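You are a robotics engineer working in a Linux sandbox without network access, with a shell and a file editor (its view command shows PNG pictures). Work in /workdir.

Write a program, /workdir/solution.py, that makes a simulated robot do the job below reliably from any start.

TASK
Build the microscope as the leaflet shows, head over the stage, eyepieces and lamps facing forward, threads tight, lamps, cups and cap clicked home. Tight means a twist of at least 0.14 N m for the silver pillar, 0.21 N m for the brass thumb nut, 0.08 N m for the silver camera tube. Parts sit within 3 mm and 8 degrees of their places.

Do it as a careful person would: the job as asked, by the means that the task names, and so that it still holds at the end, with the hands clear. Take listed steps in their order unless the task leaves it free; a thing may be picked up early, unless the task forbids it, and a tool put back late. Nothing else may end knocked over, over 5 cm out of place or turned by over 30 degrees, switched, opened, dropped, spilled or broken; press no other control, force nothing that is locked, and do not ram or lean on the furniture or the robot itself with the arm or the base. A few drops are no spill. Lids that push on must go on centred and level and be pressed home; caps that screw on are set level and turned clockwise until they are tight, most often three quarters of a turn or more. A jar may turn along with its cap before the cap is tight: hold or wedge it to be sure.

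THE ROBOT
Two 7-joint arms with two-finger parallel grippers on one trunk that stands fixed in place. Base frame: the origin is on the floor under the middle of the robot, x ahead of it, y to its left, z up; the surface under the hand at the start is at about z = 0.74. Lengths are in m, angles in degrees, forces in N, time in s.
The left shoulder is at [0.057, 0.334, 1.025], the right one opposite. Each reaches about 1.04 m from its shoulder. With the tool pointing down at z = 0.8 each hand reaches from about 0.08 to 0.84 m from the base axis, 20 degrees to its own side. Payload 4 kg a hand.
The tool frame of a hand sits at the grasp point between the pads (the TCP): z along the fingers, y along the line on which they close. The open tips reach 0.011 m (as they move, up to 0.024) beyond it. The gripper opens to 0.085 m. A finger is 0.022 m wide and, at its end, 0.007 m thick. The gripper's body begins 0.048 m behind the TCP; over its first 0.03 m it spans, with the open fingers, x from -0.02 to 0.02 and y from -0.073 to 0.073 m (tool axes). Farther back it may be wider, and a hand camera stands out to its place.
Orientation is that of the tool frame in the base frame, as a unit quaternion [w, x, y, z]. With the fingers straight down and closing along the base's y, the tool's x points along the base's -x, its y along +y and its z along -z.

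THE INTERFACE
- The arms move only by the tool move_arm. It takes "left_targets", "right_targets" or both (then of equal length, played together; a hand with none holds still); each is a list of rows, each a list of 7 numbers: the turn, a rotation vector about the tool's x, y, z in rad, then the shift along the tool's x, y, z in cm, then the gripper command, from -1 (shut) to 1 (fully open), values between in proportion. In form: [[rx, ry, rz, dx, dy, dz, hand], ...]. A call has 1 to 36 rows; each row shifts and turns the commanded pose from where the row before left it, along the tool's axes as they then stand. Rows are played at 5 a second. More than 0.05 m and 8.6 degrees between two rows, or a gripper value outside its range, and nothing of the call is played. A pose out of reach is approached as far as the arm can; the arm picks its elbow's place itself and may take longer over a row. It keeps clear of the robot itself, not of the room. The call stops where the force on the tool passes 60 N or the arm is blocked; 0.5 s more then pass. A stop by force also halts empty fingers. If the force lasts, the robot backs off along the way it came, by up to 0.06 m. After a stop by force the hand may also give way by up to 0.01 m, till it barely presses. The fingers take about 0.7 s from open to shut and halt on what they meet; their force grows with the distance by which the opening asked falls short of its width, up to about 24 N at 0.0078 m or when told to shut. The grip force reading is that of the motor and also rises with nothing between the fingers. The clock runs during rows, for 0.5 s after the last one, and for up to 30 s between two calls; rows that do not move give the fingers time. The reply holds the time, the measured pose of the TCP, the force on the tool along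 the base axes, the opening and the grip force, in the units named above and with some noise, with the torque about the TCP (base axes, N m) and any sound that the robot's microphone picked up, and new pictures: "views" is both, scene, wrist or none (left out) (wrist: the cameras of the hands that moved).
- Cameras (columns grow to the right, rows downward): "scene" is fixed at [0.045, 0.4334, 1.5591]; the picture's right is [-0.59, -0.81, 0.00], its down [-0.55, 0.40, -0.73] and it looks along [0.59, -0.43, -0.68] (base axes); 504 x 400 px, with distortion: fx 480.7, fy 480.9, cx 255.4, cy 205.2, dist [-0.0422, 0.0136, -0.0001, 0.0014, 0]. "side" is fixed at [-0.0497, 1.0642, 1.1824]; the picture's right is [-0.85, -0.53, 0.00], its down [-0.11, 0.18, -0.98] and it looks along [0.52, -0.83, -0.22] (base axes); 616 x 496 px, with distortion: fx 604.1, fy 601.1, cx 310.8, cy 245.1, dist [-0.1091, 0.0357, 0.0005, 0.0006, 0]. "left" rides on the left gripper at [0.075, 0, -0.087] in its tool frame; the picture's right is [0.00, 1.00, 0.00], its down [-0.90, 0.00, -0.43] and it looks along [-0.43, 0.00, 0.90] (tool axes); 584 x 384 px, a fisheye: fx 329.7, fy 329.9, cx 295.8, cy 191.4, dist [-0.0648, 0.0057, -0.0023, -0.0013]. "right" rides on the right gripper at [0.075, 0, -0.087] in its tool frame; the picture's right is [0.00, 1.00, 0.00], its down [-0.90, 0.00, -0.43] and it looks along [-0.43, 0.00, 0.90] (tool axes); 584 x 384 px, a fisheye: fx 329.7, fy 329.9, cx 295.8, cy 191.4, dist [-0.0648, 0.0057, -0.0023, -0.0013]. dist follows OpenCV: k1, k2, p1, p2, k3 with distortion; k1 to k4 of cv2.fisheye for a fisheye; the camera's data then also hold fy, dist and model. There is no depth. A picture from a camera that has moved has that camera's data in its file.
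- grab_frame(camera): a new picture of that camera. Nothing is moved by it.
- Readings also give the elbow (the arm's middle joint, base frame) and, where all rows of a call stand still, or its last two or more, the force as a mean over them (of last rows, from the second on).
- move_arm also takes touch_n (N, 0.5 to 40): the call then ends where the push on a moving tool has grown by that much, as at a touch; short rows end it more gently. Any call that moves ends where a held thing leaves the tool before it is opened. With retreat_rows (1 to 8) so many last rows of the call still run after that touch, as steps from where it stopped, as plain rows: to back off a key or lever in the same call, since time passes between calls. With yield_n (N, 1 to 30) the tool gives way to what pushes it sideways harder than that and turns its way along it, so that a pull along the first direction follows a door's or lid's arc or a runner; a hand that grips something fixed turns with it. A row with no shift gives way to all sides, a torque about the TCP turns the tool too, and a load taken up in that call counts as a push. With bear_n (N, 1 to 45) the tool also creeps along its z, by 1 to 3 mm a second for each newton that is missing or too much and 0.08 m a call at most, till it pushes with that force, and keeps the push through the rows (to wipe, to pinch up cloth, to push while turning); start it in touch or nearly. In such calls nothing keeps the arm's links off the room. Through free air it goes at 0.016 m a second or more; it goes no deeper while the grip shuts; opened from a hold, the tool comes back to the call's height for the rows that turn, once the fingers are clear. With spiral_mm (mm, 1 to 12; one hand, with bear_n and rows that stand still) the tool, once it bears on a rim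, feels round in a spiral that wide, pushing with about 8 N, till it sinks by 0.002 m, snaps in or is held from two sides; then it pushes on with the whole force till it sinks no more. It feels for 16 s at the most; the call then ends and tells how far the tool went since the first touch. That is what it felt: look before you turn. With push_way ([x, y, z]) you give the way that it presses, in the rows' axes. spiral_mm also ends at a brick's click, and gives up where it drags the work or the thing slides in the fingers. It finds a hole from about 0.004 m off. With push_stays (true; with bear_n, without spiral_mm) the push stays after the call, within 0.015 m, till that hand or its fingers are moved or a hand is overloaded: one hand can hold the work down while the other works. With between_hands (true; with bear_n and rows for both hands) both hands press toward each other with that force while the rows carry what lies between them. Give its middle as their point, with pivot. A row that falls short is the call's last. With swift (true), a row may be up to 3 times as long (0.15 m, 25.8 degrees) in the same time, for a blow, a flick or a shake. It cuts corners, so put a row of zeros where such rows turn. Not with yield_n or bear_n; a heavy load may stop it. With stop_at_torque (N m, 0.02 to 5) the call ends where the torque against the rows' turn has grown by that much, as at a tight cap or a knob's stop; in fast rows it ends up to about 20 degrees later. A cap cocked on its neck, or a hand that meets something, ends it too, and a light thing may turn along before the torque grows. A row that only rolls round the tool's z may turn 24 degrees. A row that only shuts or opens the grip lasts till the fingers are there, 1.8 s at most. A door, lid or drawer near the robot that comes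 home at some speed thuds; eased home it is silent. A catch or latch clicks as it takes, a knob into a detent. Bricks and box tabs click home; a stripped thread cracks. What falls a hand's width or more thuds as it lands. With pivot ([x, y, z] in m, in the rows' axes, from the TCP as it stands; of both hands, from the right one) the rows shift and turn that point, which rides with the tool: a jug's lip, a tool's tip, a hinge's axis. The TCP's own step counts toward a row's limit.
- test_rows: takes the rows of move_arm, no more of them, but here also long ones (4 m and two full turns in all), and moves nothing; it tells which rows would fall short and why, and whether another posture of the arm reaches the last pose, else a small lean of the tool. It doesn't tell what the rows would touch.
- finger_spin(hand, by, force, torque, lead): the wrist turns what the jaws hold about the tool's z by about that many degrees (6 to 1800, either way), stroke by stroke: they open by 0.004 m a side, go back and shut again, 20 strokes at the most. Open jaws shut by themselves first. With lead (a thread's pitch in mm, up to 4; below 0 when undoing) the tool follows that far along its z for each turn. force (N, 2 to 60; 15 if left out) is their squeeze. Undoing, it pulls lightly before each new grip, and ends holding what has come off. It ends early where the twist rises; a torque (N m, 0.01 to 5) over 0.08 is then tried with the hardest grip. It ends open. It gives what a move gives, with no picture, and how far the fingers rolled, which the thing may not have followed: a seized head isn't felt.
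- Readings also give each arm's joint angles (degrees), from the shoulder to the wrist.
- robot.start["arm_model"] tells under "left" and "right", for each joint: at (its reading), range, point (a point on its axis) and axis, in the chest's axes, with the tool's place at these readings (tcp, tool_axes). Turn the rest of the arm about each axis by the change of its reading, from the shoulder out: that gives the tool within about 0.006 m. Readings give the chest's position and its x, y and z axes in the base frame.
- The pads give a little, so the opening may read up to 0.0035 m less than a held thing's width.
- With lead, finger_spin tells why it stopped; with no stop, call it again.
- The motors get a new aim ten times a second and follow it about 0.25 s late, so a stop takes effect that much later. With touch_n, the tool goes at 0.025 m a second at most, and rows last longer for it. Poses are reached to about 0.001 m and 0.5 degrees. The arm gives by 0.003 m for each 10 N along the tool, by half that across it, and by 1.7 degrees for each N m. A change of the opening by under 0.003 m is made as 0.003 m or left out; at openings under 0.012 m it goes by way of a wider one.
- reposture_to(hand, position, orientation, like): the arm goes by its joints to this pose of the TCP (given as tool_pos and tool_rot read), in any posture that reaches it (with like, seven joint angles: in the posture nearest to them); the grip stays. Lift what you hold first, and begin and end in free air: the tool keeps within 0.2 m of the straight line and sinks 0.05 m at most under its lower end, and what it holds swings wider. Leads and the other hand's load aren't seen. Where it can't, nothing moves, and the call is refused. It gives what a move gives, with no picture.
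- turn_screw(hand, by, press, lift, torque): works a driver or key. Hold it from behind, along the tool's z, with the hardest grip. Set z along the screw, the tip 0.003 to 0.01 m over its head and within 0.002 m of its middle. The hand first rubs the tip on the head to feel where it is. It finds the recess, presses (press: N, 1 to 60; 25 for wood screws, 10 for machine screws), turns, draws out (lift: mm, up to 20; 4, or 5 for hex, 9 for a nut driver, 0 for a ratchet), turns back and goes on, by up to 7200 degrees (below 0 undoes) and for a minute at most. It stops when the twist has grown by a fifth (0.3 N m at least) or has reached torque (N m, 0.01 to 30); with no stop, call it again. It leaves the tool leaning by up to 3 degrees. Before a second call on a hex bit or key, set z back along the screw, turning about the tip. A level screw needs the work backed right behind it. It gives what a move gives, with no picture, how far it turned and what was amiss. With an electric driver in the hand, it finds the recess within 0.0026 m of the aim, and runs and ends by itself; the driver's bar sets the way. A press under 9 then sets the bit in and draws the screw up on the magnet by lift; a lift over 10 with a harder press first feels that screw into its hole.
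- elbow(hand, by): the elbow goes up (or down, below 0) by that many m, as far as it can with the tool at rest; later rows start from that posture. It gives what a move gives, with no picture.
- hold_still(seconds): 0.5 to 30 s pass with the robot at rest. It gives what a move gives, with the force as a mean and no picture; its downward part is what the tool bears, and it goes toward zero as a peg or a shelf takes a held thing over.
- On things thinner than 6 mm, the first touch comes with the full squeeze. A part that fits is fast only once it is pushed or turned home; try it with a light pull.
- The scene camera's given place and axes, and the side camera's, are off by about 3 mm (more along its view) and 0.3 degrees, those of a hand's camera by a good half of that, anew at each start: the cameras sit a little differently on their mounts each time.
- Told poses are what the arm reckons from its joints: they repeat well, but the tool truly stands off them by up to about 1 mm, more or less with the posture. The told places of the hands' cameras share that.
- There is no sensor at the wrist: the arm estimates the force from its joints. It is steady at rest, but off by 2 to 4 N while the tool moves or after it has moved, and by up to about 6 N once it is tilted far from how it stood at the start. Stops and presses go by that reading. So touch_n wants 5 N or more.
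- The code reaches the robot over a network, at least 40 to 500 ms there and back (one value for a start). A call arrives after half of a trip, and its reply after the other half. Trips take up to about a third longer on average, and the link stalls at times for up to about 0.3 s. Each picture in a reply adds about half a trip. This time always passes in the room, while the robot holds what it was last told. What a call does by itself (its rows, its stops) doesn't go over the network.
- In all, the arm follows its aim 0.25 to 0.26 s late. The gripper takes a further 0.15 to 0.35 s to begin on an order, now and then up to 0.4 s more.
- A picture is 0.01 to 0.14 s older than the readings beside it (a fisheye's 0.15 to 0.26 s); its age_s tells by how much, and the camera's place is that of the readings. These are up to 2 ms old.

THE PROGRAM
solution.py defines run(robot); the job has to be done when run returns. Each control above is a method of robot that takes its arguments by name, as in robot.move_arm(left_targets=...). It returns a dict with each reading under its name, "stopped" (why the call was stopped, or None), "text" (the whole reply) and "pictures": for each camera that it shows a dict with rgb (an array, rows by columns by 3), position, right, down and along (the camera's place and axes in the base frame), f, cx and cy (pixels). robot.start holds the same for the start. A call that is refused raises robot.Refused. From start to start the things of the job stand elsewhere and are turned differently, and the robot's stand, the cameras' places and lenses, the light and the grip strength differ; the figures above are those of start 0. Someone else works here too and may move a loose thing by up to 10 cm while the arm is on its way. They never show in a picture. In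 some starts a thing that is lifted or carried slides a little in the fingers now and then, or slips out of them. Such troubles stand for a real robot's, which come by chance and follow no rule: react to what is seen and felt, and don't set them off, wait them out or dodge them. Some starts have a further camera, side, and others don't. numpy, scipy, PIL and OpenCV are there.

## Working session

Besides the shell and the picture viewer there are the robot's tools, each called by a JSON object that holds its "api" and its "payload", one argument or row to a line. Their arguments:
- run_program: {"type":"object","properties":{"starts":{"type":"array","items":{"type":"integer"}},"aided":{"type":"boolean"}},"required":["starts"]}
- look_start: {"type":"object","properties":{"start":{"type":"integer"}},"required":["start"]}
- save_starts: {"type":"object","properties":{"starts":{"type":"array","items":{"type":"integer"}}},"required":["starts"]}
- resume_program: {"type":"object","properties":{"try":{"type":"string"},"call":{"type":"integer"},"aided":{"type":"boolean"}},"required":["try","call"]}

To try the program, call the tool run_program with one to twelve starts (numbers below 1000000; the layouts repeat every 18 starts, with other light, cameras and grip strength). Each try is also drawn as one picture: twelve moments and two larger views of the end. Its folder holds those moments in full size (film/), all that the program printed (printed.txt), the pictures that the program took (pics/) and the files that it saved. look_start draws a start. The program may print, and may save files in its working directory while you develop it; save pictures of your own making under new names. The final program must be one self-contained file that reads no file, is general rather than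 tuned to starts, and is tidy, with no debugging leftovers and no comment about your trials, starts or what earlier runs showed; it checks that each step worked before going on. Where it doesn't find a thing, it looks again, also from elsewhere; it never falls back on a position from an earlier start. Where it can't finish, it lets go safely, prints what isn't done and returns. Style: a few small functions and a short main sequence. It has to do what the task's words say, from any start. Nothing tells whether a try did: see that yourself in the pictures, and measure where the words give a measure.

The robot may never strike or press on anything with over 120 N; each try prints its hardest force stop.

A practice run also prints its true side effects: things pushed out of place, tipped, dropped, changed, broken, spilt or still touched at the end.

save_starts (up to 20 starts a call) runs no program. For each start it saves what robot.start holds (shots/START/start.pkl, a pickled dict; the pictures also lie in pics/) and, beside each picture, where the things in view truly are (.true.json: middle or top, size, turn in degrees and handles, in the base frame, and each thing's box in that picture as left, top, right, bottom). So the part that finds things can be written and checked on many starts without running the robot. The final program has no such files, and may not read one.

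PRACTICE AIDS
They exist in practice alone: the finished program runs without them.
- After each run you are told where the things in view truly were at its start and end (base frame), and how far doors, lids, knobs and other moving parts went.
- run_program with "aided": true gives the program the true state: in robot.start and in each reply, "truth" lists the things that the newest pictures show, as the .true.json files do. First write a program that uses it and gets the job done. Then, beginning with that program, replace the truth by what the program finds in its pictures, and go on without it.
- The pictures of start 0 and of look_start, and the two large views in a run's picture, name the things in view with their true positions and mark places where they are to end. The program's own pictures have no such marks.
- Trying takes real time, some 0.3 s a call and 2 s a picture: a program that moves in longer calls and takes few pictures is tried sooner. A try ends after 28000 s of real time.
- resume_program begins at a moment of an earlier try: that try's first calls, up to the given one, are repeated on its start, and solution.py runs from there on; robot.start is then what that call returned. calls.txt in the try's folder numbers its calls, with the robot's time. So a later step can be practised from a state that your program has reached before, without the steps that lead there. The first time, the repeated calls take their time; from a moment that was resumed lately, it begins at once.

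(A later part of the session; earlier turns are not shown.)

```bash
cd /workdir && cat src/g_job.py
```

```text
# ---------------------------------------------------------------- handling a part

def ease(arm, T, force=7.0, length=0.002):
    """Goes slowly toward a pose until something is touched; returns how far from it the hand ends."""
    arm.play(steps(arm.T, T, length), touch_n=force)
    return gap(arm.T, T)


def reach_for(bench, part, planner):
    """Brings an open hand before a part and makes sure that the part is there; returns the plan for it."""
    confirmed = []
    for _ in range(5):
        plan = planner()
        if plan is None:
            return None
        arm, pictures = plan.arm, []
        part.put(plan.start, part.parent)
        arm.opening = plan.grip.opening
        dbg(f"  plan {part.kind} {arm.side} cost {plan.cost:.1f} tilt {angle(-plan.grip.T[:3, 2], UP):.0f} z {(plan.start @ plan.grip.T)[:3, 2].round(2)} x {(plan.start @ plan.grip.T)[:3, 0].round(2)}")  # DBG
        for back in (2 * BACK, BACK):
            stop = arm.within_reach(part.T @ plan.grip.T @ pose(z=-back))
            if back > BACK and np.isinf(rate(arm, bench.obstacles(arm), stop[None, None], OPEN)[0]):
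                continue
            travel(bench, arm, stop)
            pictures.append(bench.look(arm))
            missing = sight(bench, pictures, part)
            if missing and missing not in confirmed:
                confirmed += [missing] * find_again(bench, missing)
                break
            if gap(part.T, plan.start) > 0.012:
                break
        else:
            return plan
    raise Trouble(f"the {part.kind} does not stay where it is seen")


def close_in(plan, part):
    """Brings the open fingers round a part; until that has proved right, its place is in doubt."""
    arm, tool, part.in_doubt = plan.arm, part.T @ plan.grip.T, True
    arm.go(tool @ pose(z=-BACK), 0.01)
    if ease(arm, tool, length=0.004) > 0.0025:
        raise Trouble(f"the {arm.side} hand met something on its way to the {part.kind}")
    arm.go(tool, exact=True)


def grasp(bench, part, planner):
    """Closes a hand on a part; returns the plan for it, or None if there is none."""
    plan = reach_for(bench, part, planner)
    if plan is not None:
        close_in(plan, part)
        plan.arm.set_opening(0.0)
        dbg(f"   grasp w {plan.arm.width / MM:.1f} of {plan.grip.width / MM:.1f} F {plan.arm.force}")  # DBG
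        if not -0.008 < plan.arm.width - plan.grip.width < 0.003:
            raise Trouble(f"the fingers did not close on the {part.kind} as they should")
        plan.arm.held_width, part.in_doubt = plan.arm.width, False
    return plan


def must(plan, what):
    if plan is None:
        raise Trouble(f"no hand can {what}")
    return plan


def release(arm):
    """Opens the fingers and draws the hand back."""
    arm.steadies, arm.held_width = False, 0.0
    arm.set_opening(min(arm.width + 0.016, OPEN) if arm.opening == 0 else arm.opening)
    arm.play(arm.within_reach(steps(arm.T, arm.T @ pose(z=-BACK), 0.012)))


def lift(bench, plan, part, by=0.025 * UP):
    """Notes how a gripped part looks in the fingers, and raises it."""
    arm = plan.arm
    part.put(arm.T @ inv(plan.grip.T), arm)
    part.likely, gripped = [part.T], part.place
    free = [(part, arm.T, freedom((1, 0.3, 1), (0.3, 1, 0.3)))]
    part.plainness = fit([bench.look(arm)], [part], bench.scene([part]), free, reaches=(6, 3))
    part.bias, part.place = inv(gripped) @ part.place, gripped
    arm.go(shifted(arm.T, by), 0.005)
    dbg_drop(arm, part)  # DBG


def follow_slide(bench, picture, part):
    """Takes note if a picture plainly shows that a held part has slid down in the fingers."""
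    def agreement(slide):
        part.put(shifted(T, slide) @ part.bias, arm)
        return fit([picture], [part], around, [(part, arm.T, freedom((0.4, 0.1, 0.4), (0, 0.5, 0)))], reaches=(3,))

    arm, T, around = part.parent, part.T, bench.scene([part])
    slides = [length * MM * way for way in (-UP, -T[:3, 2], arm.T[:3, 2]) for length in np.arange(3, 14, 1.5)]
    still, slid = agreement(0 * UP), [0.0]
    if still < 0.45 * part.plainness:
        slid = [agreement(slide) for slide in slides]
    plain = max(slid) > max(0.6 * part.plainness, 2.5 * still, 0.15)
    dbg(f"   {'SLID' if plain else 'in hand'}[{len(DBG['looks']) - 1}] {part.plainness:.2f} {still:.2f} {max(slid):.2f}", (slides[np.argmax(slid)] / MM).round() if plain else '', f"w {arm.width / MM:.1f}")  # DBG
    part.put(shifted(T, slides[np.argmax(slid)] * plain), arm)


def set_down(bench, part, T):
    arm = part.parent
    travel(bench, arm, shifted(T, 0.025 * UP) @ inv(part.place))
    follow_slide(bench, bench.look(arm), part)
    part.likely.append(T)
    arm.go(shifted(T, 0.02 * UP) @ inv(part.place), 0.005, exact=True)
    ease(arm, shifted(T, -0.003 * UP) @ inv(part.place), 5.0)
    part.put(T, None)
    release(arm)
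    if sight(bench, [bench.look(arm)], part):
        find_again(bench, part)


def free_spots(bench, part, rest, turns, keep_clear):
    """Poses for a part that rests in a given way on the table in front of the robot, with room all round."""
    scene = bench.scene(bench.riding(part))[1:] + list(keep_clear)
    scene += [solid for T in part.bad_spots for solid in placed(SHAPES[part.kind], T)]
    facing = yaw_of(bench.one("base").T) + np.array(turns)
    grid = itertools.product(np.arange(0.36, 0.7, 0.03), np.arange(-0.39, 0.4, 0.03), facing)
    spots, outline = flat_poses(np.array(list(grid))) @ rest, part_patches(part.kind).reshape(-1, 3)[::3]
    room = clearance(scene, np.array([apply(T, outline) for T in spots]), enough=0.07)
    side = 1 if part.kind in ("head", "focus arm") and part.T[1, 3] > -0.1 else -1
    wanted = [0.48, 0.2 * side]
    order = np.argsort(norm(spots[:, :2, 3] - wanted) - 4 * room + (room < 0.02))
    return np.concatenate([alike(part.kind, T) for T in spots[order[:5 * len(turns)]]])


def set_aside(bench, part, keep_clear=()):
    """Moves a part to a free spot where it is easy to take, and stands it up as far as one grip allows."""
    def planner():
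        grips = grips_for(part)
        for rest in resting_poses(part.kind):
            for turns in ([0], range(45, 360, 45))[:1 if part.kind in ROUND and abs(rest[2, 2]) > 0.99 else 2]:
                plan = plan_grip(bench, part, grips, free_spots(bench, part, rest, turns, keep_clear), 0.025 * UP)
                if plan is not None:
                    return plan

    dbg("set aside", part.kind)  # DBG
    plan = must(grasp(bench, part, planner), f"take the {part.kind} where it is")
    lift(bench, plan, part)
    part.bad_spots.append(plan.goal)
    set_down(bench, part, plan.goal)
    part.bad_spots.pop()


# ---------------------------------------------------------------- the steps of the leaflet

@dataclass
class Seat:
    """Where a part belongs on its bearer, and how it gets there; lengths in mm."""
    part: Part
    bearer: Part
    place: np.ndarray
    depth: float  # over this length it slides in or on
    above: float = 0.0  # it is let go this high: to drop the rest, or to stand on the start of its thread
    drops: bool = False
    clicks: bool = False
    lead: float = 0.0
    twist: float = 0.0  # N m, with a margin over what counts as tight
    steady: bool = False  # the left hand holds the head meanwhile
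    turn: float = 0.0  # it goes on turned by so many degrees
    screwed: float = 0.0

    def pose(self, height=0.0, turn=0.0):
        return self.bearer.T @ self.place @ at(z=height, yaw=turn)

    def offset(self):
        """The part's pose as seen from its seat."""
        return inv(self.pose()) @ self.part.T

    def short(self):
        """How many mm the part is short of where it is to be let go."""
        return self.offset()[2, 3] / MM - self.above

    def tool(self, height):
        """The pose of the hand that holds the part so many mm over its seat."""
        return self.pose(height, self.turn) @ inv(self.part.place)


def leaflet(bench):
    """The leaflet's steps, in their order."""
    one, base, head = bench.one, bench.one("base"), bench.one("head")
    return [
        Seat(one("plate"), base, at(40, 0, 22), 2),
        *[Seat(clip, base, at(-8, 20 * s, 22), 13) for clip, s in zip(bench.all("clip"), BOTH)],
        Seat(one("pillar"), base, at(-75, 0, 30), 13, above=6, lead=1.5, twist=0.3),
        *[Seat(lamp, base, at(0, 66 * s, 22), 10, clicks=True) for lamp, s in zip(bench.all("lamp"), BOTH)],
        Seat(one("sleeve"), base, at(-75, 0, 30), 178),
        Seat(one("ring"), base, at(-75, 0, 125), 83, above=18, drops=True),
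        Seat(one("focus arm"), base, at(-75, 0, 129), 79, turn=20),  # the nut will drag it clockwise
        Seat(one("washer"), base, at(-75, 0, 179), 29, above=4.5, drops=True),
        Seat(one("nut"), base, at(-75, 0, 181.5), 27, above=7.5, lead=1.25, twist=0.33),
        Seat(one("cap"), base, at(-75, 0, 199), 9, clicks=True),
        Seat(head, one("focus arm"), at(115, 0, -28), 50),
        Seat(one("tube"), head, at(-11, 0, 118), 9, above=3.8, lead=1.0, twist=0.2, steady=True),
        Seat(one("camera"), head, at(-11, 0, 146.5), 20, steady=True),
        *[Seat(eyepiece, head, mouth @ at(z=-20), 20, steady=True)
          for eyepiece, mouth in zip(bench.all("eyepiece"), EYE_TUBES)],
        *[Seat(cup, head, mouth @ at(z=24), 6, clicks=True, steady=True)
          for cup, mouth in zip(bench.all("cup"), EYE_TUBES)],
    ]


def plan_step(bench, seat):
    """The best way to bring a step's part to its seat, if there is any."""
    part, T = seat.part, seat.pose(seat.above, seat.turn)
    return plan_grip(bench, part, grips_for(part), alike(part.kind, T), (seat.depth - seat.above + 14) * MM * T[:3, 2])


def plan_hold(bench):
    return plan_grip(bench, bench.one("head"), HEAD_HOLDS, arms=bench.arms[1:])


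def workable(bench, B):
    """Whether the hands reach the top of the microscope if its base stands at B."""
    right, over_pillar = bench.arms[0], B @ at(-75, 0, 275) @ DOWN
    x, y, _ = over_pillar[:3, 3] - right.shoulder
    leaning = pose(*over_pillar[:3, 3], 180 + np.degrees(np.arctan2(y, x)), 14) @ DOWN
    by_right = np.array([leaning, B @ at(29, 0, 328) @ DOWN, *[B @ at(100, 32 * s, 300) @ DOWN for s in BOTH]])
    return (right.span(by_right) < SPAN).all() and min(arm.span(over_pillar) for arm in bench.arms) < SPAN


def draw_near(bench, slack=0.0):
    """Slides the base along itself toward the robot until the hands reach the top of the microscope."""
    base = bench.one("base")
    for _ in range(3):
        way = -np.sign(base.T[0, 0]) * base.T[:3, 0]
        far = next((d for d in np.arange(0, 0.25, 0.005) if workable(bench, shifted(base.T, d * way))), 0)
        if far <= slack:
            return
        dbg(f"draw near {far:.3f} from", base.T[:2, 3].round(3), f"{yaw_of(base.T):.1f}")  # DBG
        pull = (far + 0.012) * way
        track = [solid for share in (0, 0.5, 1) for solid in placed(SHAPES["base"][:1], shifted(base.T, share * pull))]
        for part in bench.parts:
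            if part.kind in KIT and clearance(track[1:], apply(part.T, part_patches(part.kind))).min() < 0.012:
                set_aside(bench, part, track)
        plan = grasp(bench, base, lambda: plan_grip(bench, base, GRIPS["base"], shifted(base.T, pull)[None]))
        arm = must(plan, "move the base").arm
        goal = shifted(arm.T, pull)
        arm.play([*steps(arm.T, goal, 0.005), goal])
        arm.play([arm.T @ inv(goal) @ arm.T])
        base.put(arm.T @ inv(plan.grip.T), None)
        release(arm)
        level = pose(*base.T[:2, 3], TABLE, yaw_of(base.T))
        best_of(bench, [bench.look(arm)], base, [level @ at(-75, yaw=turn) @ at(75) for turn in range(-6, 7, 3)])


def lay_out(bench, seats):
    """Thinks the job through, and moves the parts that no hand could take at their turn while there is room."""
    future, seats_then = copy.deepcopy((bench, seats), {id(bench.robot): bench.robot})
    left = future.arms[1]
    for seat, then in zip(seats, seats_then):
        hold = plan_hold(future) if then.steady and not left.steadies else None
        if hold:
            left.T, left.steadies = then.bearer.T @ hold.grip.T, True
            left.q = left.follow(left.rest_joints, glide(left.rest, left.T[None], np.linspace(0.1, 1, 12)))[0][0, -1]
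        if seat.part.kind in KIT and plan_step(future, then) is None:
            set_aside(bench, seat.part)
        then.part.put(then.pose(), then.bearer)


def take(bench, seat):
    """Picks up a step's part by a grip that also suits its seat; tells whether there was such a grip."""
    part = seat.part
    plan = grasp(bench, part, lambda: plan_step(bench, seat))
    if plan is not None:
        seat.turn = yaw_of(inv(seat.pose()) @ plan.goal)
        off_the_seat = (seat.pose(seat.depth + 14) - part.T)[:3, 3]
        lift(bench, plan, part, off_the_seat if part.parent is seat.bearer else 0.025 * UP)
    return plan is not None


def lower(bench, seat):
    """Lowers a held part until it is well past the rim of its seat, feeling round for the way in if need be."""
    arm, axis = seat.part.parent, seat.pose()[:3, 2]
    inside = np.clip(seat.depth - seat.above - 5, 3.5 if seat.clicks else 2, 12)
    for spiral in (4, 6, None):
        ease(arm, shifted(arm.T, -axis * (seat.short() + 3 * (not seat.drops)) * MM), 6.0)
        if seat.short() > inside:
            follow_slide(bench, bench.look(arm), seat.part)
        dbg(f"   short {seat.short():.1f}", dbg_off(seat.pose(seat.above, seat.turn), seat.part.T))  # DBG
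        if seat.short() < inside:
            return
        if spiral:
            arm.play([arm.T] * 5, bear_n=8, spiral_mm=spiral, push_way=[float(v) for v in -axis @ arm.T[:3, :3]])
    if not seat.clicks or seat.short() > 15:
        raise Trouble(f"the {seat.part.kind} does not go on")


def press_home(seat, heard):
    """Pushes a held part on, a little at a time, until it clicks; then takes the load off."""
    arm, axis = seat.part.parent, seat.pose()[:3, 2]
    for _ in range(12):
        if arm.clicks == heard and arm.force @ axis < 34:
            arm.play([shifted(arm.T, -0.00125 * k * axis) for k in (1, 2)])
            dbg(f"   press F {arm.force @ axis:.0f}", dbg_off(seat.pose(0, seat.turn), seat.part.T))  # DBG
    arm.play([shifted(arm.T, 0.0003 * max(arm.force @ axis, 0) * axis)])
    if arm.clicks == heard:
        raise Trouble(f"the {seat.part.kind} does not click")


def check(bench, pictures, part, heights=(0,)):
    """Makes sure from pictures that a part sits on its seat, and notes how it is turned there."""
    home, turns = part.place, [0] if part.kind in ROUND else range(-24, 25, 6)
    sight(bench, pictures, part)
    candidates = [part.parent.T @ home @ at(z=height, yaw=turn) for height in heights for turn in turns]
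    agreement = best_of(bench, pictures, part, candidates, freedom((0.3, 0.3, 0.3), (0, 0, 3)))
    off = inv(home) @ part.place
    if off[2, 3] > 0.003:
        part.built_in = False
        raise Trouble(f"the {part.kind} is stuck")
    part.place = home @ at(yaw=yaw_of(off))
    if agreement < PLAIN[part.kind] and not find_again(bench, part):
        raise Trouble(f"the {part.kind} is not on its seat")


def put_on(bench, seat):
    """Brings a held part over its seat, lets it down there and lets go."""
    part, arm = seat.part, seat.part.parent
    travel(bench, arm, seat.tool(seat.depth + 14))
    picture, heard = bench.look(arm), arm.clicks
    follow_slide(bench, picture, part)
    if sight(bench, [picture], seat.bearer) is seat.bearer.root():
        seat.bearer.root().in_doubt = True
        raise Trouble("the base is not where it was")
    home = seat.pose(seat.above * (not seat.drops), seat.turn)
    part.likely.append(home)
    arm.go(seat.tool(seat.depth + 9), 0.005, exact=True)
    try:
        lower(bench, seat)
        if seat.clicks:
            press_home(seat, heard)
    except Trouble:
        arm.go(seat.tool(seat.depth + 14), 0.005)
        raise
    height = (inv(home) @ part.T)[2, 3] / MM * (not seat.clicks)
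    part.put(home, seat.bearer)
    part.built_in = True
    release(arm)
    check(bench, [bench.look(arm)], part, [0, height] if height > 4.5 else [0])
    dbg("  seated", dbg_off(seat.pose(), part.T))  # DBG


def steady(bench):
    """Has the left hand take hold of the head, bring it exactly over the stage, and keep it there."""
    head, arm = bench.one("head"), bench.arms[1]
    if not arm.steadies:
        must(grasp(bench, head, lambda: plan_hold(bench)), "hold the head")
        arm.steadies, ideal = True, bench.one("base").T @ OVER_THE_STAGE
        dbg("   steady", dbg_off(head.T, ideal))  # DBG
        arm.go(ideal @ inv(head.T) @ arm.T, 0.002)
        head.put(ideal, head.parent)


def let_go_of_head(bench):
    if bench.arms[1].steadies:
        release(bench.arms[1])


def tighten(bench, seat):
    """Screws a part down from above until a second try turns it no further."""
    part, whole_thread = seat.part, 360 * seat.above / seat.lead
    upright = [grip for grip in GRIPS[part.kind] if grip.T[2, 2] < -0.999]
    plan = must(reach_for(bench, part, lambda: plan_grip(bench, part, upright)), f"turn the {part.kind}")
    arm = plan.arm
    close_in(plan, part)
    for _ in range(int(whole_thread / 720) + 5):
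        reply = arm.call("finger_spin", hand=arm.side, by=720, force=30, torque=seat.twist, lead=seat.lead)
        dbg("   spin", reply["fingers rolled"], (reply["stopped"] or "")[:30], f"z {arm.T[2, 3] / MM:.1f}")  # DBG
        seat.screwed += reply["fingers rolled"]
        if reply["fingers rolled"] < 12 and "torque asked" in reply["text"] and seat.screwed > 0.4 * whole_thread:
            break
    else:
        raise Trouble(f"the {part.kind} does not screw down tight")
    part.put(seat.pose(), seat.bearer)
    arm.opening, part.in_doubt = arm.width, False
    release(arm)
    check(bench, [bench.look(arm)], part)


def swivel(bench, seat, turn):
    """Turns a part on its seat until it points so many degrees from forward."""
    part = seat.part
    grips = RING_HOLDS if part.kind == "focus arm" else GRIPS[part.kind]
    plan = grasp(bench, part, lambda: plan_grip(bench, part, grips, seat.pose(0, turn)[None]))
    arm = must(plan, f"turn the {part.kind}").arm
    part.put(seat.pose(0, turn), seat.bearer)
    arm.go(part.T @ plan.grip.T, 0.002, exact=True)
    release(arm)
    check(bench, [bench.look(arm)], part)
    dbg("  aligned", part.kind, dbg_off(seat.pose(), part.T))  # DBG


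def align(bench, seat, play=4.0):
    """Turns a clip or a lamp in its socket until it faces forward."""
    for _ in range(4):
        if abs(yaw_of(seat.offset())) < play:
            return
        swivel(bench, seat, 0)
    raise Trouble(f"the {seat.part.kind} does not face forward")


def centre_ring(bench, seat):
    """Swings the clamped focus arm over the stage: only clockwise, since the other way loosens the nut."""
    check(bench, close_look(bench, apply(seat.part.T, [0.08, 0, 0.02]), bench.arms), seat.part)
    for _ in range(4):
        if yaw_of(seat.offset()) < -1.2:
            swivel(bench, seat, 12)
            break
        if yaw_of(seat.offset()) < 0.7:
            return
        swivel(bench, seat, 0)
    raise Trouble("the focus arm is not clamped over the stage")


def build_in(bench, seats, seat):
    """One step of the leaflet, from wherever an earlier attempt has left it."""
    part = seat.part
    dbg("STEP", part.kind, dbg_times())  # DBG
    if not bench.one("pillar").built_in:
        draw_near(bench, 0.005)
    if part.parent is None and gap(part.T, seat.pose(seat.above)) < 0.003 + seat.above * MM:
        part.put(seat.pose(seat.above * (not seat.drops), yaw_of(seat.offset())), seat.bearer)
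        part.built_in = not seat.clicks
    for _ in range(4):
        if seat.steady:
            steady(bench)
        if part.built_in:
            break
        if take(bench, seat):
            put_on(bench, seat)
        else:
            let_go_of_head(bench)
            set_aside(bench, part)
    if not part.built_in:
        raise Trouble(f"no hand can bring the {part.kind} to its place")
    if seat.lead:
        tighten(bench, seat)
    if part.kind in ("clip", "lamp"):
        align(bench, seat)
    if part.kind == "nut":
        centre_ring(bench, next(seat for seat in seats if seat.part.kind == "focus arm"))


def inspect(bench, seats):
    """Looks the microscope over from several sides, and puts right what has been turned or pushed out of line."""
    base, head = bench.one("base"), bench.one("head")
    for _ in range(3):
        let_go_of_head(bench)
        pictures = look_around(bench, apply(base.T, [0.02, 0, 0.11]))
        for _ in range(2):
            sight(bench, pictures, head)
        off = inv(base.T @ OVER_THE_STAGE) @ head.T
        dbg("head", dbg_off(np.eye(4), off), len(pictures), dbg_times())  # DBG
        if norm(off[:2, 3]) < 0.002 and abs(yaw_of(off)) < 4:
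            break
        steady(bench)
    else:
        raise Trouble("the head does not stay over the stage")
    for seat in seats:
        if seat.part.kind in ("clip", "lamp"):
            check(bench, pictures, seat.part)
            align(bench, seat, 6.5)


# ---------------------------------------------------------------- the job

def empty_hands(bench):
    """Puts what a hand still holds back where it came from, and lets go of all else."""
    for arm in bench.arms:
        arm.call("hold_still", seconds=1)
        held = next((part for part in bench.parts if part.parent is arm), None)
        if held and not arm.has_lost_hold():
            set_down(bench, held, held.likely[0])
        else:
            if held:
                held.put(pose(*held.T[:2, 3], TABLE), None)
                held.in_doubt = True
            release(arm)


def insist(bench, action, *arguments):
    """Tries an action several times; after a mishap it empties the hands and looks for what may have moved."""
    for attempt in range(6):
        try:
            if attempt:
                empty_hands(bench)
                for part in bench.parts:
                    if part.in_doubt:
                        find_again(bench, part)
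            return action(bench, *arguments)
        except Trouble as trouble:
            dbg("TROUBLE", trouble)  # DBG
            if attempt == 5:
                raise


def withdraw(bench):
    for arm in bench.arms:
        travel(bench, arm, arm.rest)


def run(robot):
    bench, to_do = Bench(robot), ["finding the parts"]
    try:
        insist(bench, survey)
        seats = leaflet(bench)
        to_do = [f"fitting the {seat.part.kind}" for seat in seats] + ["the last check"]
        insist(bench, draw_near)
        dbg("SURVEYED", dbg_times())  # DBG
        if dbg_rescue(bench, seats): return dbg_save(bench)  # DBG
        insist(bench, lay_out, seats)
        for seat in seats:
            insist(bench, build_in, seats, seat)
            to_do.pop(0)
        insist(bench, inspect, seats)
        dbg("DONE", dbg_times())  # DBG
        print("The microscope is built.")
    except Trouble as trouble:
        print(f"Stopped, because {trouble}. Not done: {', '.join(to_do)}.")
        with contextlib.suppress(Trouble):
            empty_hands(bench)
    except Exception:  # DBG
        dbg(traceback.format_exc()); print(traceback.format_exc()[-100:])  # DBG
    with contextlib.suppress(Trouble):
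        insist(bench, withdraw)
    dbg_save(bench)  # DBG
```

```bash
cd /workdir && cat src/c_arm.py src/d_sight.py
```

```text
# ---------------------------------------------------------------- the arms

DOWN = pose(pitch=180)  # fingers straight down, camera toward the robot
LENS_PLACE = at(75, 0, -87, pitch=-25.5) @ at(yaw=90)
WRIST, SPAN, LINK, OPEN = 0.3095, 0.722, 0.058, 0.085


def glide(A, B, shares, long_way=False):
    """Poses on the straight way from A to each B: the tool's axis swings while the tool rolls about it."""
    a, b = A[:3, 2], B[:, :3, 2]
    swing = unit(np.cross(a, b)) * np.radians(angle(a, b))[:, None]
    roll = angle(Rotation.from_rotvec(swing).apply(A[:3, 0].copy()), B[:, :3, 0], b)
    roll = np.radians(roll - 360 * np.sign(roll) * long_way)
    way = np.tile(np.eye(4), (len(B), len(shares), 1, 1))
    for k, u in enumerate(shares):
        way[:, k, :3, :3] = (Rotation.from_rotvec(u * swing).as_matrix() @ A[:3, :3]
                             @ Rotation.from_rotvec(np.outer(u * roll, UP)).as_matrix())
        way[:, k, :3, 3] = (1 - u) * A[:3, 3] + u * B[:, :3, 3]
    return way


def steps(A, B, length=0.035, long_way=False):
    """Poses from A to B, near enough to each other to be the rows of a call."""
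    turn = np.degrees(norm(turn_of(inv(A) @ B)))
    turn = 375 - turn + angle(A[:3, 2], B[:3, 2]) if long_way else turn
    count = int(np.ceil(max(gap(A, B) / length, turn / 7.0, 1)))
    return glide(A, B[None], np.arange(1, count + 1) / count, long_way)[0]


def rod(a, b, radius):
    """A cylinder from a to b, as a scene."""
    x, y, z = b - a
    along = pose(*a, np.degrees(np.arctan2(y, x)), np.degrees(np.arctan2(np.hypot(x, y), z)))
    return placed([Round(UNKNOWN, -radius / 2, norm(b - a) / MM + radius / 2, radius)], along)


def elbow_swing(joints):
    """By how many degrees the elbow leans out of the upright plane through shoulder and wrist, in each posture."""
    along, out = joints[:, 5] - joints[:, 1], joints[:, 3] - joints[:, 1]
    return angle(np.cross(along, UP), np.cross(along, out))


class Arm:
    """One arm: its readings, its kinematics and its plain moves."""

    def __init__(self, robot, side):
        self.robot, self.side, self.opening, self.mount = robot, side, OPEN, np.eye(4)
        self.steadies, self.held_width, self.clicks = False, 0.0, 0
        model, chest = robot.start["arm_model"][side], pose(*robot.start["chest position"])
        chest[:3, :3] = Rotation.from_matrix(np.transpose(robot.start["chest axes"])).as_matrix()
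        self.zero, self.limits = np.radians(model["at"]), np.radians(model["range"])
        self.points, self.axes = apply(chest, model["point"]), unit(np.array(model["axis"]) @ chest[:3, :3].T)
        self.twists = np.zeros((7, 4, 4))
        self.twists[:, :3, :3] = np.cross(np.eye(3), self.axes[:, None])
        self.twists[:, :3, 3] = np.cross(self.points, self.axes)
        self.shoulder = self.points[1]
        self.read(robot.start)
        self.tool_zero = self.T
        self.rest = pose(0.45, self.shoulder[1], 1.06, yaw=180) @ DOWN
        self.rest_joints = np.radians([0, 10, 0, 85, 0, 85, 0])
        self.rest_joints = self.follow(self.rest_joints, np.array([[self.rest] * 12]))[0][0, -1]

    def read(self, reply):
        w, x, y, z = reply[self.side + "_tool_rot"]
        self.T = pose(*reply[self.side + "_tool_pos"])
        self.T[:3, :3] = Rotation.from_quat([x, y, z, w]).as_matrix()
        self.q = np.radians(reply[self.side + "_joint angles"])
        self.width = reply[self.side + "_gripper_width"]
        self.force = np.array(reply[self.side + "_contact_force"])
        self.clicks += sum(row.startswith("heard") and ("snap" in row or "click" in row) for row in reply["text"].split("\n"))
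        dbg_reply(self, reply)  # DBG
        return reply

    def call(self, control, **arguments):
        try:
            return self.read(getattr(self.robot, control)(**arguments))
        except self.robot.Refused as refusal:
            raise Trouble(f"the robot refused a move: {refusal}") from refusal

    def chain(self, q):
        """The tool's pose and the joints' points and axes for each row of joint angles."""
        turns = (q - self.zero)[..., None, None]
        moves = np.eye(4) + np.sin(turns) * self.twists + (1 - np.cos(turns)) * (self.twists @ self.twists)
        moves = np.stack(list(itertools.accumulate(moves.swapaxes(0, 1), np.matmul)), 1)
        points = (moves[..., :3, :3] @ self.points[..., None])[..., 0] + moves[..., :3, 3]
        return moves[:, -1] @ self.tool_zero, points, (moves[..., :3, :3] @ self.axes[..., None])[..., 0]

    def follow(self, q, ways, elbow_up=True):
        """Joint angles, joint points and strain along ways (ways x poses)."""
        q, found = np.broadcast_to(q, (len(ways), 7)), []
        for goal in ways.swapaxes(0, 1):
            for lift in (2.0 * elbow_up, 0.0, 0.0):
                T, points, axes = self.chain(q)
                miss = np.c_[goal[:, :3, 3] - T[:, :3, 3], np.cross(T[:, :3, :3], goal[:, :3, :3], axis=1).sum(2) / 2]
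                J = np.concatenate([np.cross(axes, T[:, None, :3, 3] - points), axes], 2).swapaxes(1, 2)
                rise = np.cross(axes, points[:, 3:4] - points)[..., 2] * (np.arange(7) < 3)
                rise *= lift * (abs(q[:, 5:6]) > 0.5)
                rest = np.linalg.solve(J @ J.swapaxes(1, 2) + 1e-5 * np.eye(6), miss[..., None] - J @ rise[..., None])
                q = q + np.clip(rise + (J.swapaxes(1, 2) @ rest)[..., 0], -0.4, 0.4)
            found.append((q, points, self.strain(q, points) + 100 * norm(miss)))
        return [np.stack(column, 1) for column in zip(*found)]

    def strain(self, q, points):
        """From 0 for an easy posture to 1 and more for one at the arm's limits."""
        room = np.degrees(np.minimum(q - self.limits[:, 0], self.limits[:, 1] - q)) / [12, 8, 12, 14, 20, 5, 18]
        straight = np.hypot(np.sin(q[:, 5]), np.cos(q[:, 4])) / 0.25
        return (1 / np.maximum(np.c_[room, straight], 0.1) ** 2).max(1)

    def span(self, T):
        return norm(T[..., :3, 3] - WRIST * T[..., :3, 2] - self.shoulder)

    def within_reach(self, T):
        """Poses drawn toward the shoulder, on their level, as far as the arm's length asks."""
        out = T[..., :3, 3] - WRIST * T[..., :3, 2] - self.shoulder
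        excess = norm(out[..., :2]) - np.sqrt(np.maximum(SPAN ** 2 - out[..., 2] ** 2, 0.01))
        return shifted(T, -unit(out * [1, 1, 0]) * np.maximum(excess, 0)[..., None])

    def body(self, resting=False):
        """The arm as it stands, or as it stands at rest, as a scene."""
        T, points, _ = self.chain((self.rest_joints if resting else self.q)[None])
        links = [solid for a, b in ((1, 3), (3, 5), (5, 6)) for solid in rod(*points[0, [a, b]], LINK / MM)]
        return links + placed(hand_shape(self.width), T[0] if resting else self.T)

    def play(self, poses, **options):
        """Moves through the poses; returns the last reply."""
        hand, before, rows = 2 * np.clip(self.opening / OPEN, 0, 1) - 1, self.T, []
        for T in poses:
            step, before = inv(before) @ T, T
            rows.append([float(v) for v in (*turn_of(step), *100 * step[:3, 3], hand)])
        for first in range(0, len(rows), 36):
            reply = self.call("move_arm", **{self.side + "_targets": rows[first:first + 36]}, **options)
            if self.has_lost_hold():
                raise Trouble(f"a part slipped out of the {self.side} hand")
            if reply["stopped"]:
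                break
        return reply

    def has_lost_hold(self):
        return self.width < self.held_width - 0.004

    def go(self, T, length=0.035, exact=False, **options):
        """Goes straight to a pose, in rows of the given length."""
        reply = self.play([*steps(self.T, T, length), T], **options)
        for _ in range(2 * exact):
            if not reply["stopped"] and gap(self.T, T) > 0.0003:
                reply = self.play([T, T])
        if reply["stopped"] or gap(self.T, T) > 0.008:
            raise Trouble(f"the {self.side} hand did not get where it should: {reply['stopped']}")

    def sweep(self, poses):
        """Goes through free air, and stops to raise the elbow wherever that has swung out."""
        while len(poses):
            swing = elbow_swing(self.follow(self.q, poses[None], elbow_up=False)[1][0])
            stretch, poses = np.split(poses, [np.append(np.flatnonzero(swing[3:] > 17) + 3, len(poses))[0]])
            reply = self.play([*stretch, stretch[-1]])
            if reply["stopped"] or gap(self.T, stretch[-1]) > 0.02:
                raise Trouble(f"the {self.side} arm was held up: {reply['stopped']}")
            if abs(self.q[5]) > 0.5 and elbow_swing(self.chain(self.q[None])[1])[0] > 10:
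                self.call("elbow", hand=self.side, by=0.2)

    def set_opening(self, opening):
        self.opening = opening
        self.play([self.T])


# ---------------------------------------------------------------- seeing

def surface(level, colour):
    return placed([Box(colour, (150, 1100), (-900, 1200), (-50, 0))], pose(z=level))


TABLE_TOP = surface(TABLE, GREY)


class Picture:
    """A hand camera's picture, with the robot itself blanked out."""

    def __init__(self, shot, arm, robot_scene):
        turn = np.eye(4)
        turn[:3, :3] = Rotation.from_matrix(np.c_[shot["right"], shot["down"], shot["along"]]).as_matrix()
        self.arm, self.told = arm, shifted(turn, arm.T[:3, 3] - apply(turn, inv(LENS_PLACE)[:3, 3]))
        self.focus, self.centre = np.array([shot["f"], shot["fy"]]), np.array([shot["cx"], shot["cy"]])
        self.dist, self.rgb = np.array(shot["dist"], float), cv2.GaussianBlur(np.float32(shot["rgb"]), (0, 0), 0.6)
        self.grid = np.stack(np.meshgrid(*[np.arange(1.5, n, 4) for n in self.rgb.shape[1::-1]]), -1)
        flat = cv2.fisheye.undistortPoints((self.grid.reshape(-1, 1, 2) - self.centre) / self.focus, np.eye(3), self.dist)
        self.rays = unit(np.c_[flat[:, 0], np.ones(len(flat))])
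        self.rgb = self.blanked(robot_scene, 5).rgb

    def blanked(self, scene, margin=1):
        """A copy that shows nothing where the scene is, nor in the lens's dark corners."""
        hidden = (cast(scene, self.eye, self.rays @ self.T[:3, :3].T)[1] >= 0) | (self.rays[:, 2] < 0.5)
        hidden = cv2.resize(np.uint8(hidden).reshape(self.grid.shape[:2]), self.rgb.shape[1::-1])
        other = copy.copy(self)
        other.rgb = np.where(cv2.dilate(hidden, np.ones((2 * margin + 1,) * 2))[..., None], np.float32("nan"), self.rgb)
        return other

    @property
    def T(self):
        return self.told @ self.arm.mount

    @property
    def eye(self):
        return self.T[:3, 3]

    def project(self, points):
        x, y, z = np.moveaxis(apply(inv(self.T), points).astype(np.float32), -1, 0)
        out = np.hypot(x, y) + 1e-9
        off = np.minimum(np.arctan2(out, z), 1.4)
        scale = off * np.polyval(np.float32([*self.dist[::-1], 1]), off * off) / out
        return np.stack([x * scale, y * scale], -1) * np.float32(self.focus) + np.float32(self.centre)

    def sample(self, points):
        """The colours at which points of the room appear; nan where they are out of sight."""
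        spots = self.project(points).reshape(-1, 2)
        padded = np.resize(spots, (len(spots) // 1000 + 1, 1000, 2))
        colours = cv2.remap(self.rgb, padded, None, cv2.INTER_LINEAR, borderValue=(np.nan,) * 3)
        return colours.reshape(-1, 3)[:len(spots)].reshape(points.shape)

    def frames(self, points):
        return (abs(self.project(points) - self.centre) < self.centre + 10).all(-1)

    def shows(self, points):
        return np.isfinite(self.sample(np.asarray(points))[..., 0])


def tones(rgb):
    """Brightness and two hues, on a scale on which a change of the light only adds a constant."""
    return np.log(rgb + 20) @ np.float32([[0.33, 0.7, -0.6], [0.33, 0, 1.2], [0.33, -0.7, -0.6]])


def render(scene, eye, rays):
    """The depth, the expected colour and the shine that each ray meets."""
    depth, which, normal = cast(scene, eye, rays)
    paint = np.array([solid.colour for solid, _ in scene] + [UNKNOWN])[which]
    light = norm(normal) * np.maximum(0.5 + 0.5 * normal[:, 2].clip(0) ** 2, 0.7 * paint[:, 3])
    return depth, 138 * paint[:, :3] * light[:, None], paint[:, 3]


def visible_edges(picture, part, scene):
    """Edge points of a part, a step of one pixel across each, and the colours expected on both sides."""
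    eye, found = picture.eye, []
    pixel = norm(part.T[:3, 3] - eye) / picture.focus[0]
    for solid, T in part.scene():
        edges = solid.edges(apply(inv(T), eye), max(3 * pixel, 0.03 * norm(solid.high - solid.low)))
        found.append(np.c_[apply(T, edges[:, :3]), edges[:, 3:] @ T[:3, :3].T])
    points, tangents = np.hsplit(np.vstack(found), 2)
    across = np.cross(unit(points - eye), tangents)
    keep = picture.shows(points) & (norm(across) > 0.3)
    points, far = points[keep], norm(points[keep] - eye)
    across = unit(across[keep]) * far[:, None] / picture.focus[0]
    rays = unit(np.vstack([points, points - 1.5 * across, points + 1.5 * across]) - eye)
    depth, colour, shine = (np.split(column, 3) for column in render(scene, eye, rays))
    contrast, matt = tones(colour[2]) - tones(colour[1]), shine[1] + shine[2] == 0
    contrast[~matt & (norm(contrast[:, 1:]) > 0.4), 0] = 0  # brass keeps its hue, but not its brightness
    contrast[~matt & (contrast[:, 0] != 0) & (norm(contrast) < 0.6)] = np.nan
    outline = abs(np.minimum(depth[1], 9) - np.minimum(depth[2], 9)) > 0.006
    keep = (depth[0] > far - 0.0008) & ((norm(contrast) > 0.15) | np.isnan(contrast[:, 0]) & outline)
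    step = np.where(abs(contrast[:, :1]) > 0, colour[2] - colour[1], np.nan)
    return points[keep], across[keep], step[keep], contrast[keep]


class Edges:
    """How strongly a picture shows a part's edges, at offsets across them of up to `reach` pixels."""

    def __init__(self, picture, part, scene, reach):
        self.picture, self.part = picture, part
        self.points, self.across, step, contrast = visible_edges(picture, part, scene)
        self.offsets = np.arange(-reach, reach + 0.1, 0.5)
        wider = np.arange(-reach - 1.5, reach + 1.6, 0.5)
        colours = picture.sample(self.points[:, None] + wider[:, None] * self.across[:, None])
        slope, seen = colours[:, 4:-2] - colours[:, 2:-4], tones(colours[:, 6:]) - tones(colours[:, :-6])
        seen[contrast[:, 0] == 0, :, 0] = 0
        unsure = np.isnan(contrast[:, :1])
        self.slope = np.nan_to_num(np.where(np.isnan(step[:, :1]), norm(slope), dot(slope, unit(step)[:, None])))
        alike = 2 * dot(seen, contrast[:, None]) / (dot(seen, seen) + dot(contrast, contrast)[:, None])
        self.alike = np.where(unsure, np.minimum(norm(seen) / 0.3, 0.8), alike)
        self.weight = np.where(unsure[:, 0], 0.3, np.minimum(norm(contrast), 0.8))

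    def match(self, expected, spread):
        """For each point the offset of the likeliest edge near the expected one, and how well that agrees."""
        before, here, after = self.slope[:, :-2], self.slope[:, 1:-1], self.slope[:, 2:]
        offset = self.offsets[1:-1] + 0.25 * (after - before) / np.maximum(2 * here - before - after, 0.01)
        merit = np.nan_to_num(self.alike[:, 1:-1]).clip(0) * (here >= before) * (here > after) * (here > 2)
        merit = merit / (1 + ((offset - expected[:, None]) / spread) ** 2)
        best = np.arange(len(merit)), merit.argmax(1)
        return np.where(merit[best] > 0, offset[best], 0), merit[best]

    def motion(self, frame, sigmas):
        """By how many pixels each point moves across its edge per unit of a frame's six freedoms."""
        pull = self.across / dot(self.across, self.across)[:, None]
        return np.c_[pull @ frame[:3, :3], np.cross(self.points - frame[:3, 3], pull) @ frame[:3, :3]] * sigmas


def freedom(shift, turn):
    """How far something may be off along and about three axes, given in mm and degrees."""
    return np.r_[np.array(shift) * MM, np.radians(turn)]


def fit(pictures, parts, around, free, mounts=(), reaches=(7, 3)):
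    """Moves things until their edges lie on those in the pictures; returns how well they then agree (0 to 1).

    `free` lists (part, frame, freedom) for what may move; `mounts` lists arms whose camera may sit askew.
    """
    total = np.zeros(6 * (len(free) + len(mounts)))
    askew = freedom((1.5, 1.5, 1.5), (0.3, 0.3, 0.3))
    for reach in reaches:
        scene = around + [solid for part in parts for solid in part.scene()]
        sets = [Edges(picture, part, scene, reach) for picture in pictures for part in parts]
        J = np.vstack([np.hstack([e.motion(frame, sigmas) * e.part.rides_on(part) for part, frame, sigmas in free]
                                 + [-e.motion(e.picture.T, askew) * (e.picture.arm is arm) for arm in mounts])
                       for e in sets])
        weight = np.concatenate([e.weight * 40 / (len(e.weight) + 40) for e in sets])
        ends, change = np.cumsum([len(e.weight) for e in sets])[:-1], 0 * total
        for spread in np.geomspace(reach / 1.5, reach / 3.5, 5):
            matches = [e.match(expected, spread) for e, expected in zip(sets, np.split(J @ change, ends))]
            offset, merit = map(np.concatenate, zip(*matches))
            w = 4 * weight * merit / (1 + ((offset - J @ change) / spread) ** 2) / spread ** 2
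            change = np.linalg.solve((J.T * w) @ J + np.eye(len(total)), J.T @ (w * offset) - total)
        total += change
        for (part, frame, sigmas), by in zip(free, change.reshape(-1, 6)):
            part.put(frame @ nudge(sigmas * by) @ inv(frame) @ part.T, part.parent)
        for arm, by in zip(mounts, change.reshape(-1, 6)[len(free):]):
            arm.mount = arm.mount @ nudge(askew * by)
    return float(weight @ merit / (weight.sum() + 1))


def flat_poses(spots):
    """Poses on the table for rows of x, y and yaw."""
    poses = np.tile(pose(z=TABLE), (len(spots), 1, 1))
    poses[:, :2, 3], poses[:, :3, :3] = spots[:, :2], Rotation.from_euler("z", spots[:, 2], True).as_matrix()
    return poses


class Template:
    """How parts that rest on a surface look from many sides: points on and beside them, and their tones."""

    def __init__(self, parts, ground):
        self.origin, self.level = pose(*parts[0].T[:2, 3], TABLE), ground[0][1][2, 3]
        outline = np.vstack([apply(part.T, skin(SHAPES[part.kind])) for part in parts])
        scene = ground + [solid for part in parts for solid in part.scene()]
        centre, self.step = outline.mean(0), np.clip(np.ptp(outline, axis=0)[:2].min() / 7, 0.003, 0.018)
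        self.centre, k = centre - self.origin[:3, 3], np.arange(48)
        self.sides = Rotation.from_euler("yz", np.c_[np.sqrt(k / 48) * 62, k * 137.5], True).as_matrix()
        views = [self.view(scene, outline, centre + 0.33 * side[:, 2], side) for side in self.sides]
        self.points, self.tones = (np.float32(column) for column in zip(*views))

    def view(self, scene, outline, eye, side):
        flat, margin = (outline - eye) @ side, 1.5 * self.step / 0.33
        flat = flat[:, :2] / -flat[:, 2:]
        shares = (np.arange(400)[:, None] * [0.7549, 0.5698] + 0.5) % 1
        flat = flat.min(0) - margin + shares * (np.ptp(flat, axis=0) + 2 * margin)
        rays = unit(np.c_[flat, -np.ones(len(flat))] @ side.T)
        depth, colour, _ = render(scene, eye, rays)
        on = np.flatnonzero(np.isfinite(depth) & (eye[2] + depth * rays[:, 2] > self.level + 0.0005))
        apart = norm(flat[:, None] - flat[on])
        used = np.resize(np.flatnonzero((apart.min(1) < 1.3 * margin) & np.isfinite(colour[:, 0])), 120)
        points = eye + depth[on[apart.argmin(1)], None] * rays
        return points[used] - self.origin[:3, 3], tones(colour[used])

    def likeness(self, pictures, spots, used=120):
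        """For each spot (x, y, yaw) how much the pictures look as if the parts stood there (1 at best)."""
        poses, total, views = flat_poses(spots).astype(np.float32), np.zeros(len(spots)), np.full(len(spots), 0.5)
        turns, places = poses[:, :3, :3], poses[:, :3, 3]
        for picture in pictures:
            near = np.flatnonzero(picture.frames(places + turns @ self.centre))
            toward = ((picture.eye - places[near])[:, None] @ turns[near])[:, 0] - self.centre
            side = (toward @ self.sides[:, :, 2].T).argmax(1)
            seen = tones(picture.sample(self.points[side, :used] @ turns[near].swapaxes(1, 2) + places[near, None]))
            there = np.isfinite(seen[..., :1])
            count = np.float32(there.sum(1, keepdims=True) + 1e-6)
            a, b = ((v - v.sum(1, keepdims=True) / count) * there
                    for v in (np.nan_to_num(seen), self.tones[side, :used] * there))
            weight = (count[:, 0, 0] / used) ** 2
            total[near] += weight * 2 * (a * b).sum((1, 2)) / ((a * a + b * b).sum((1, 2)) + 0.002 * used)
            views[near] += weight
        return total / views


def search(pictures, parts, low, high, turns, count=4, ground=TABLE_TOP):
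    """The likeliest poses of parts[0], which bears the others, if it rests as it does now anywhere in an area."""
    template = Template(parts, ground)
    step = np.array([template.step, template.step, np.ptp(turns) / len(turns)])
    spots = np.stack(np.meshgrid(*[np.arange(a, b, step[0]) for a, b in zip(low, high)], turns), -1).reshape(-1, 3)
    for used in (10, 32):
        spots = spots[np.argsort(-template.likeness(pictures, spots, used))[:len(spots) // 10 + 200]]
    around = np.unique((np.array(list(np.ndindex(3, 3, 3))) - 1) * step, axis=0)
    rating, found = template.likeness(pictures, spots), []
    for _ in range(count):
        best = spots[rating.argmax()]
        rating[(norm(spots[:, :2] - best[:2]) < 4 * step[0]) & (abs(wrap(spots[:, 2] - best[2])) < 45)] = -1
        for finer in (around / 2, around / 2, around / 4, around / 4):
            best = best + finer[template.likeness(pictures, best + finer).argmax()]
        found.append(best)
    return flat_poses(np.array(found)) @ inv(template.origin) @ parts[0].T
```

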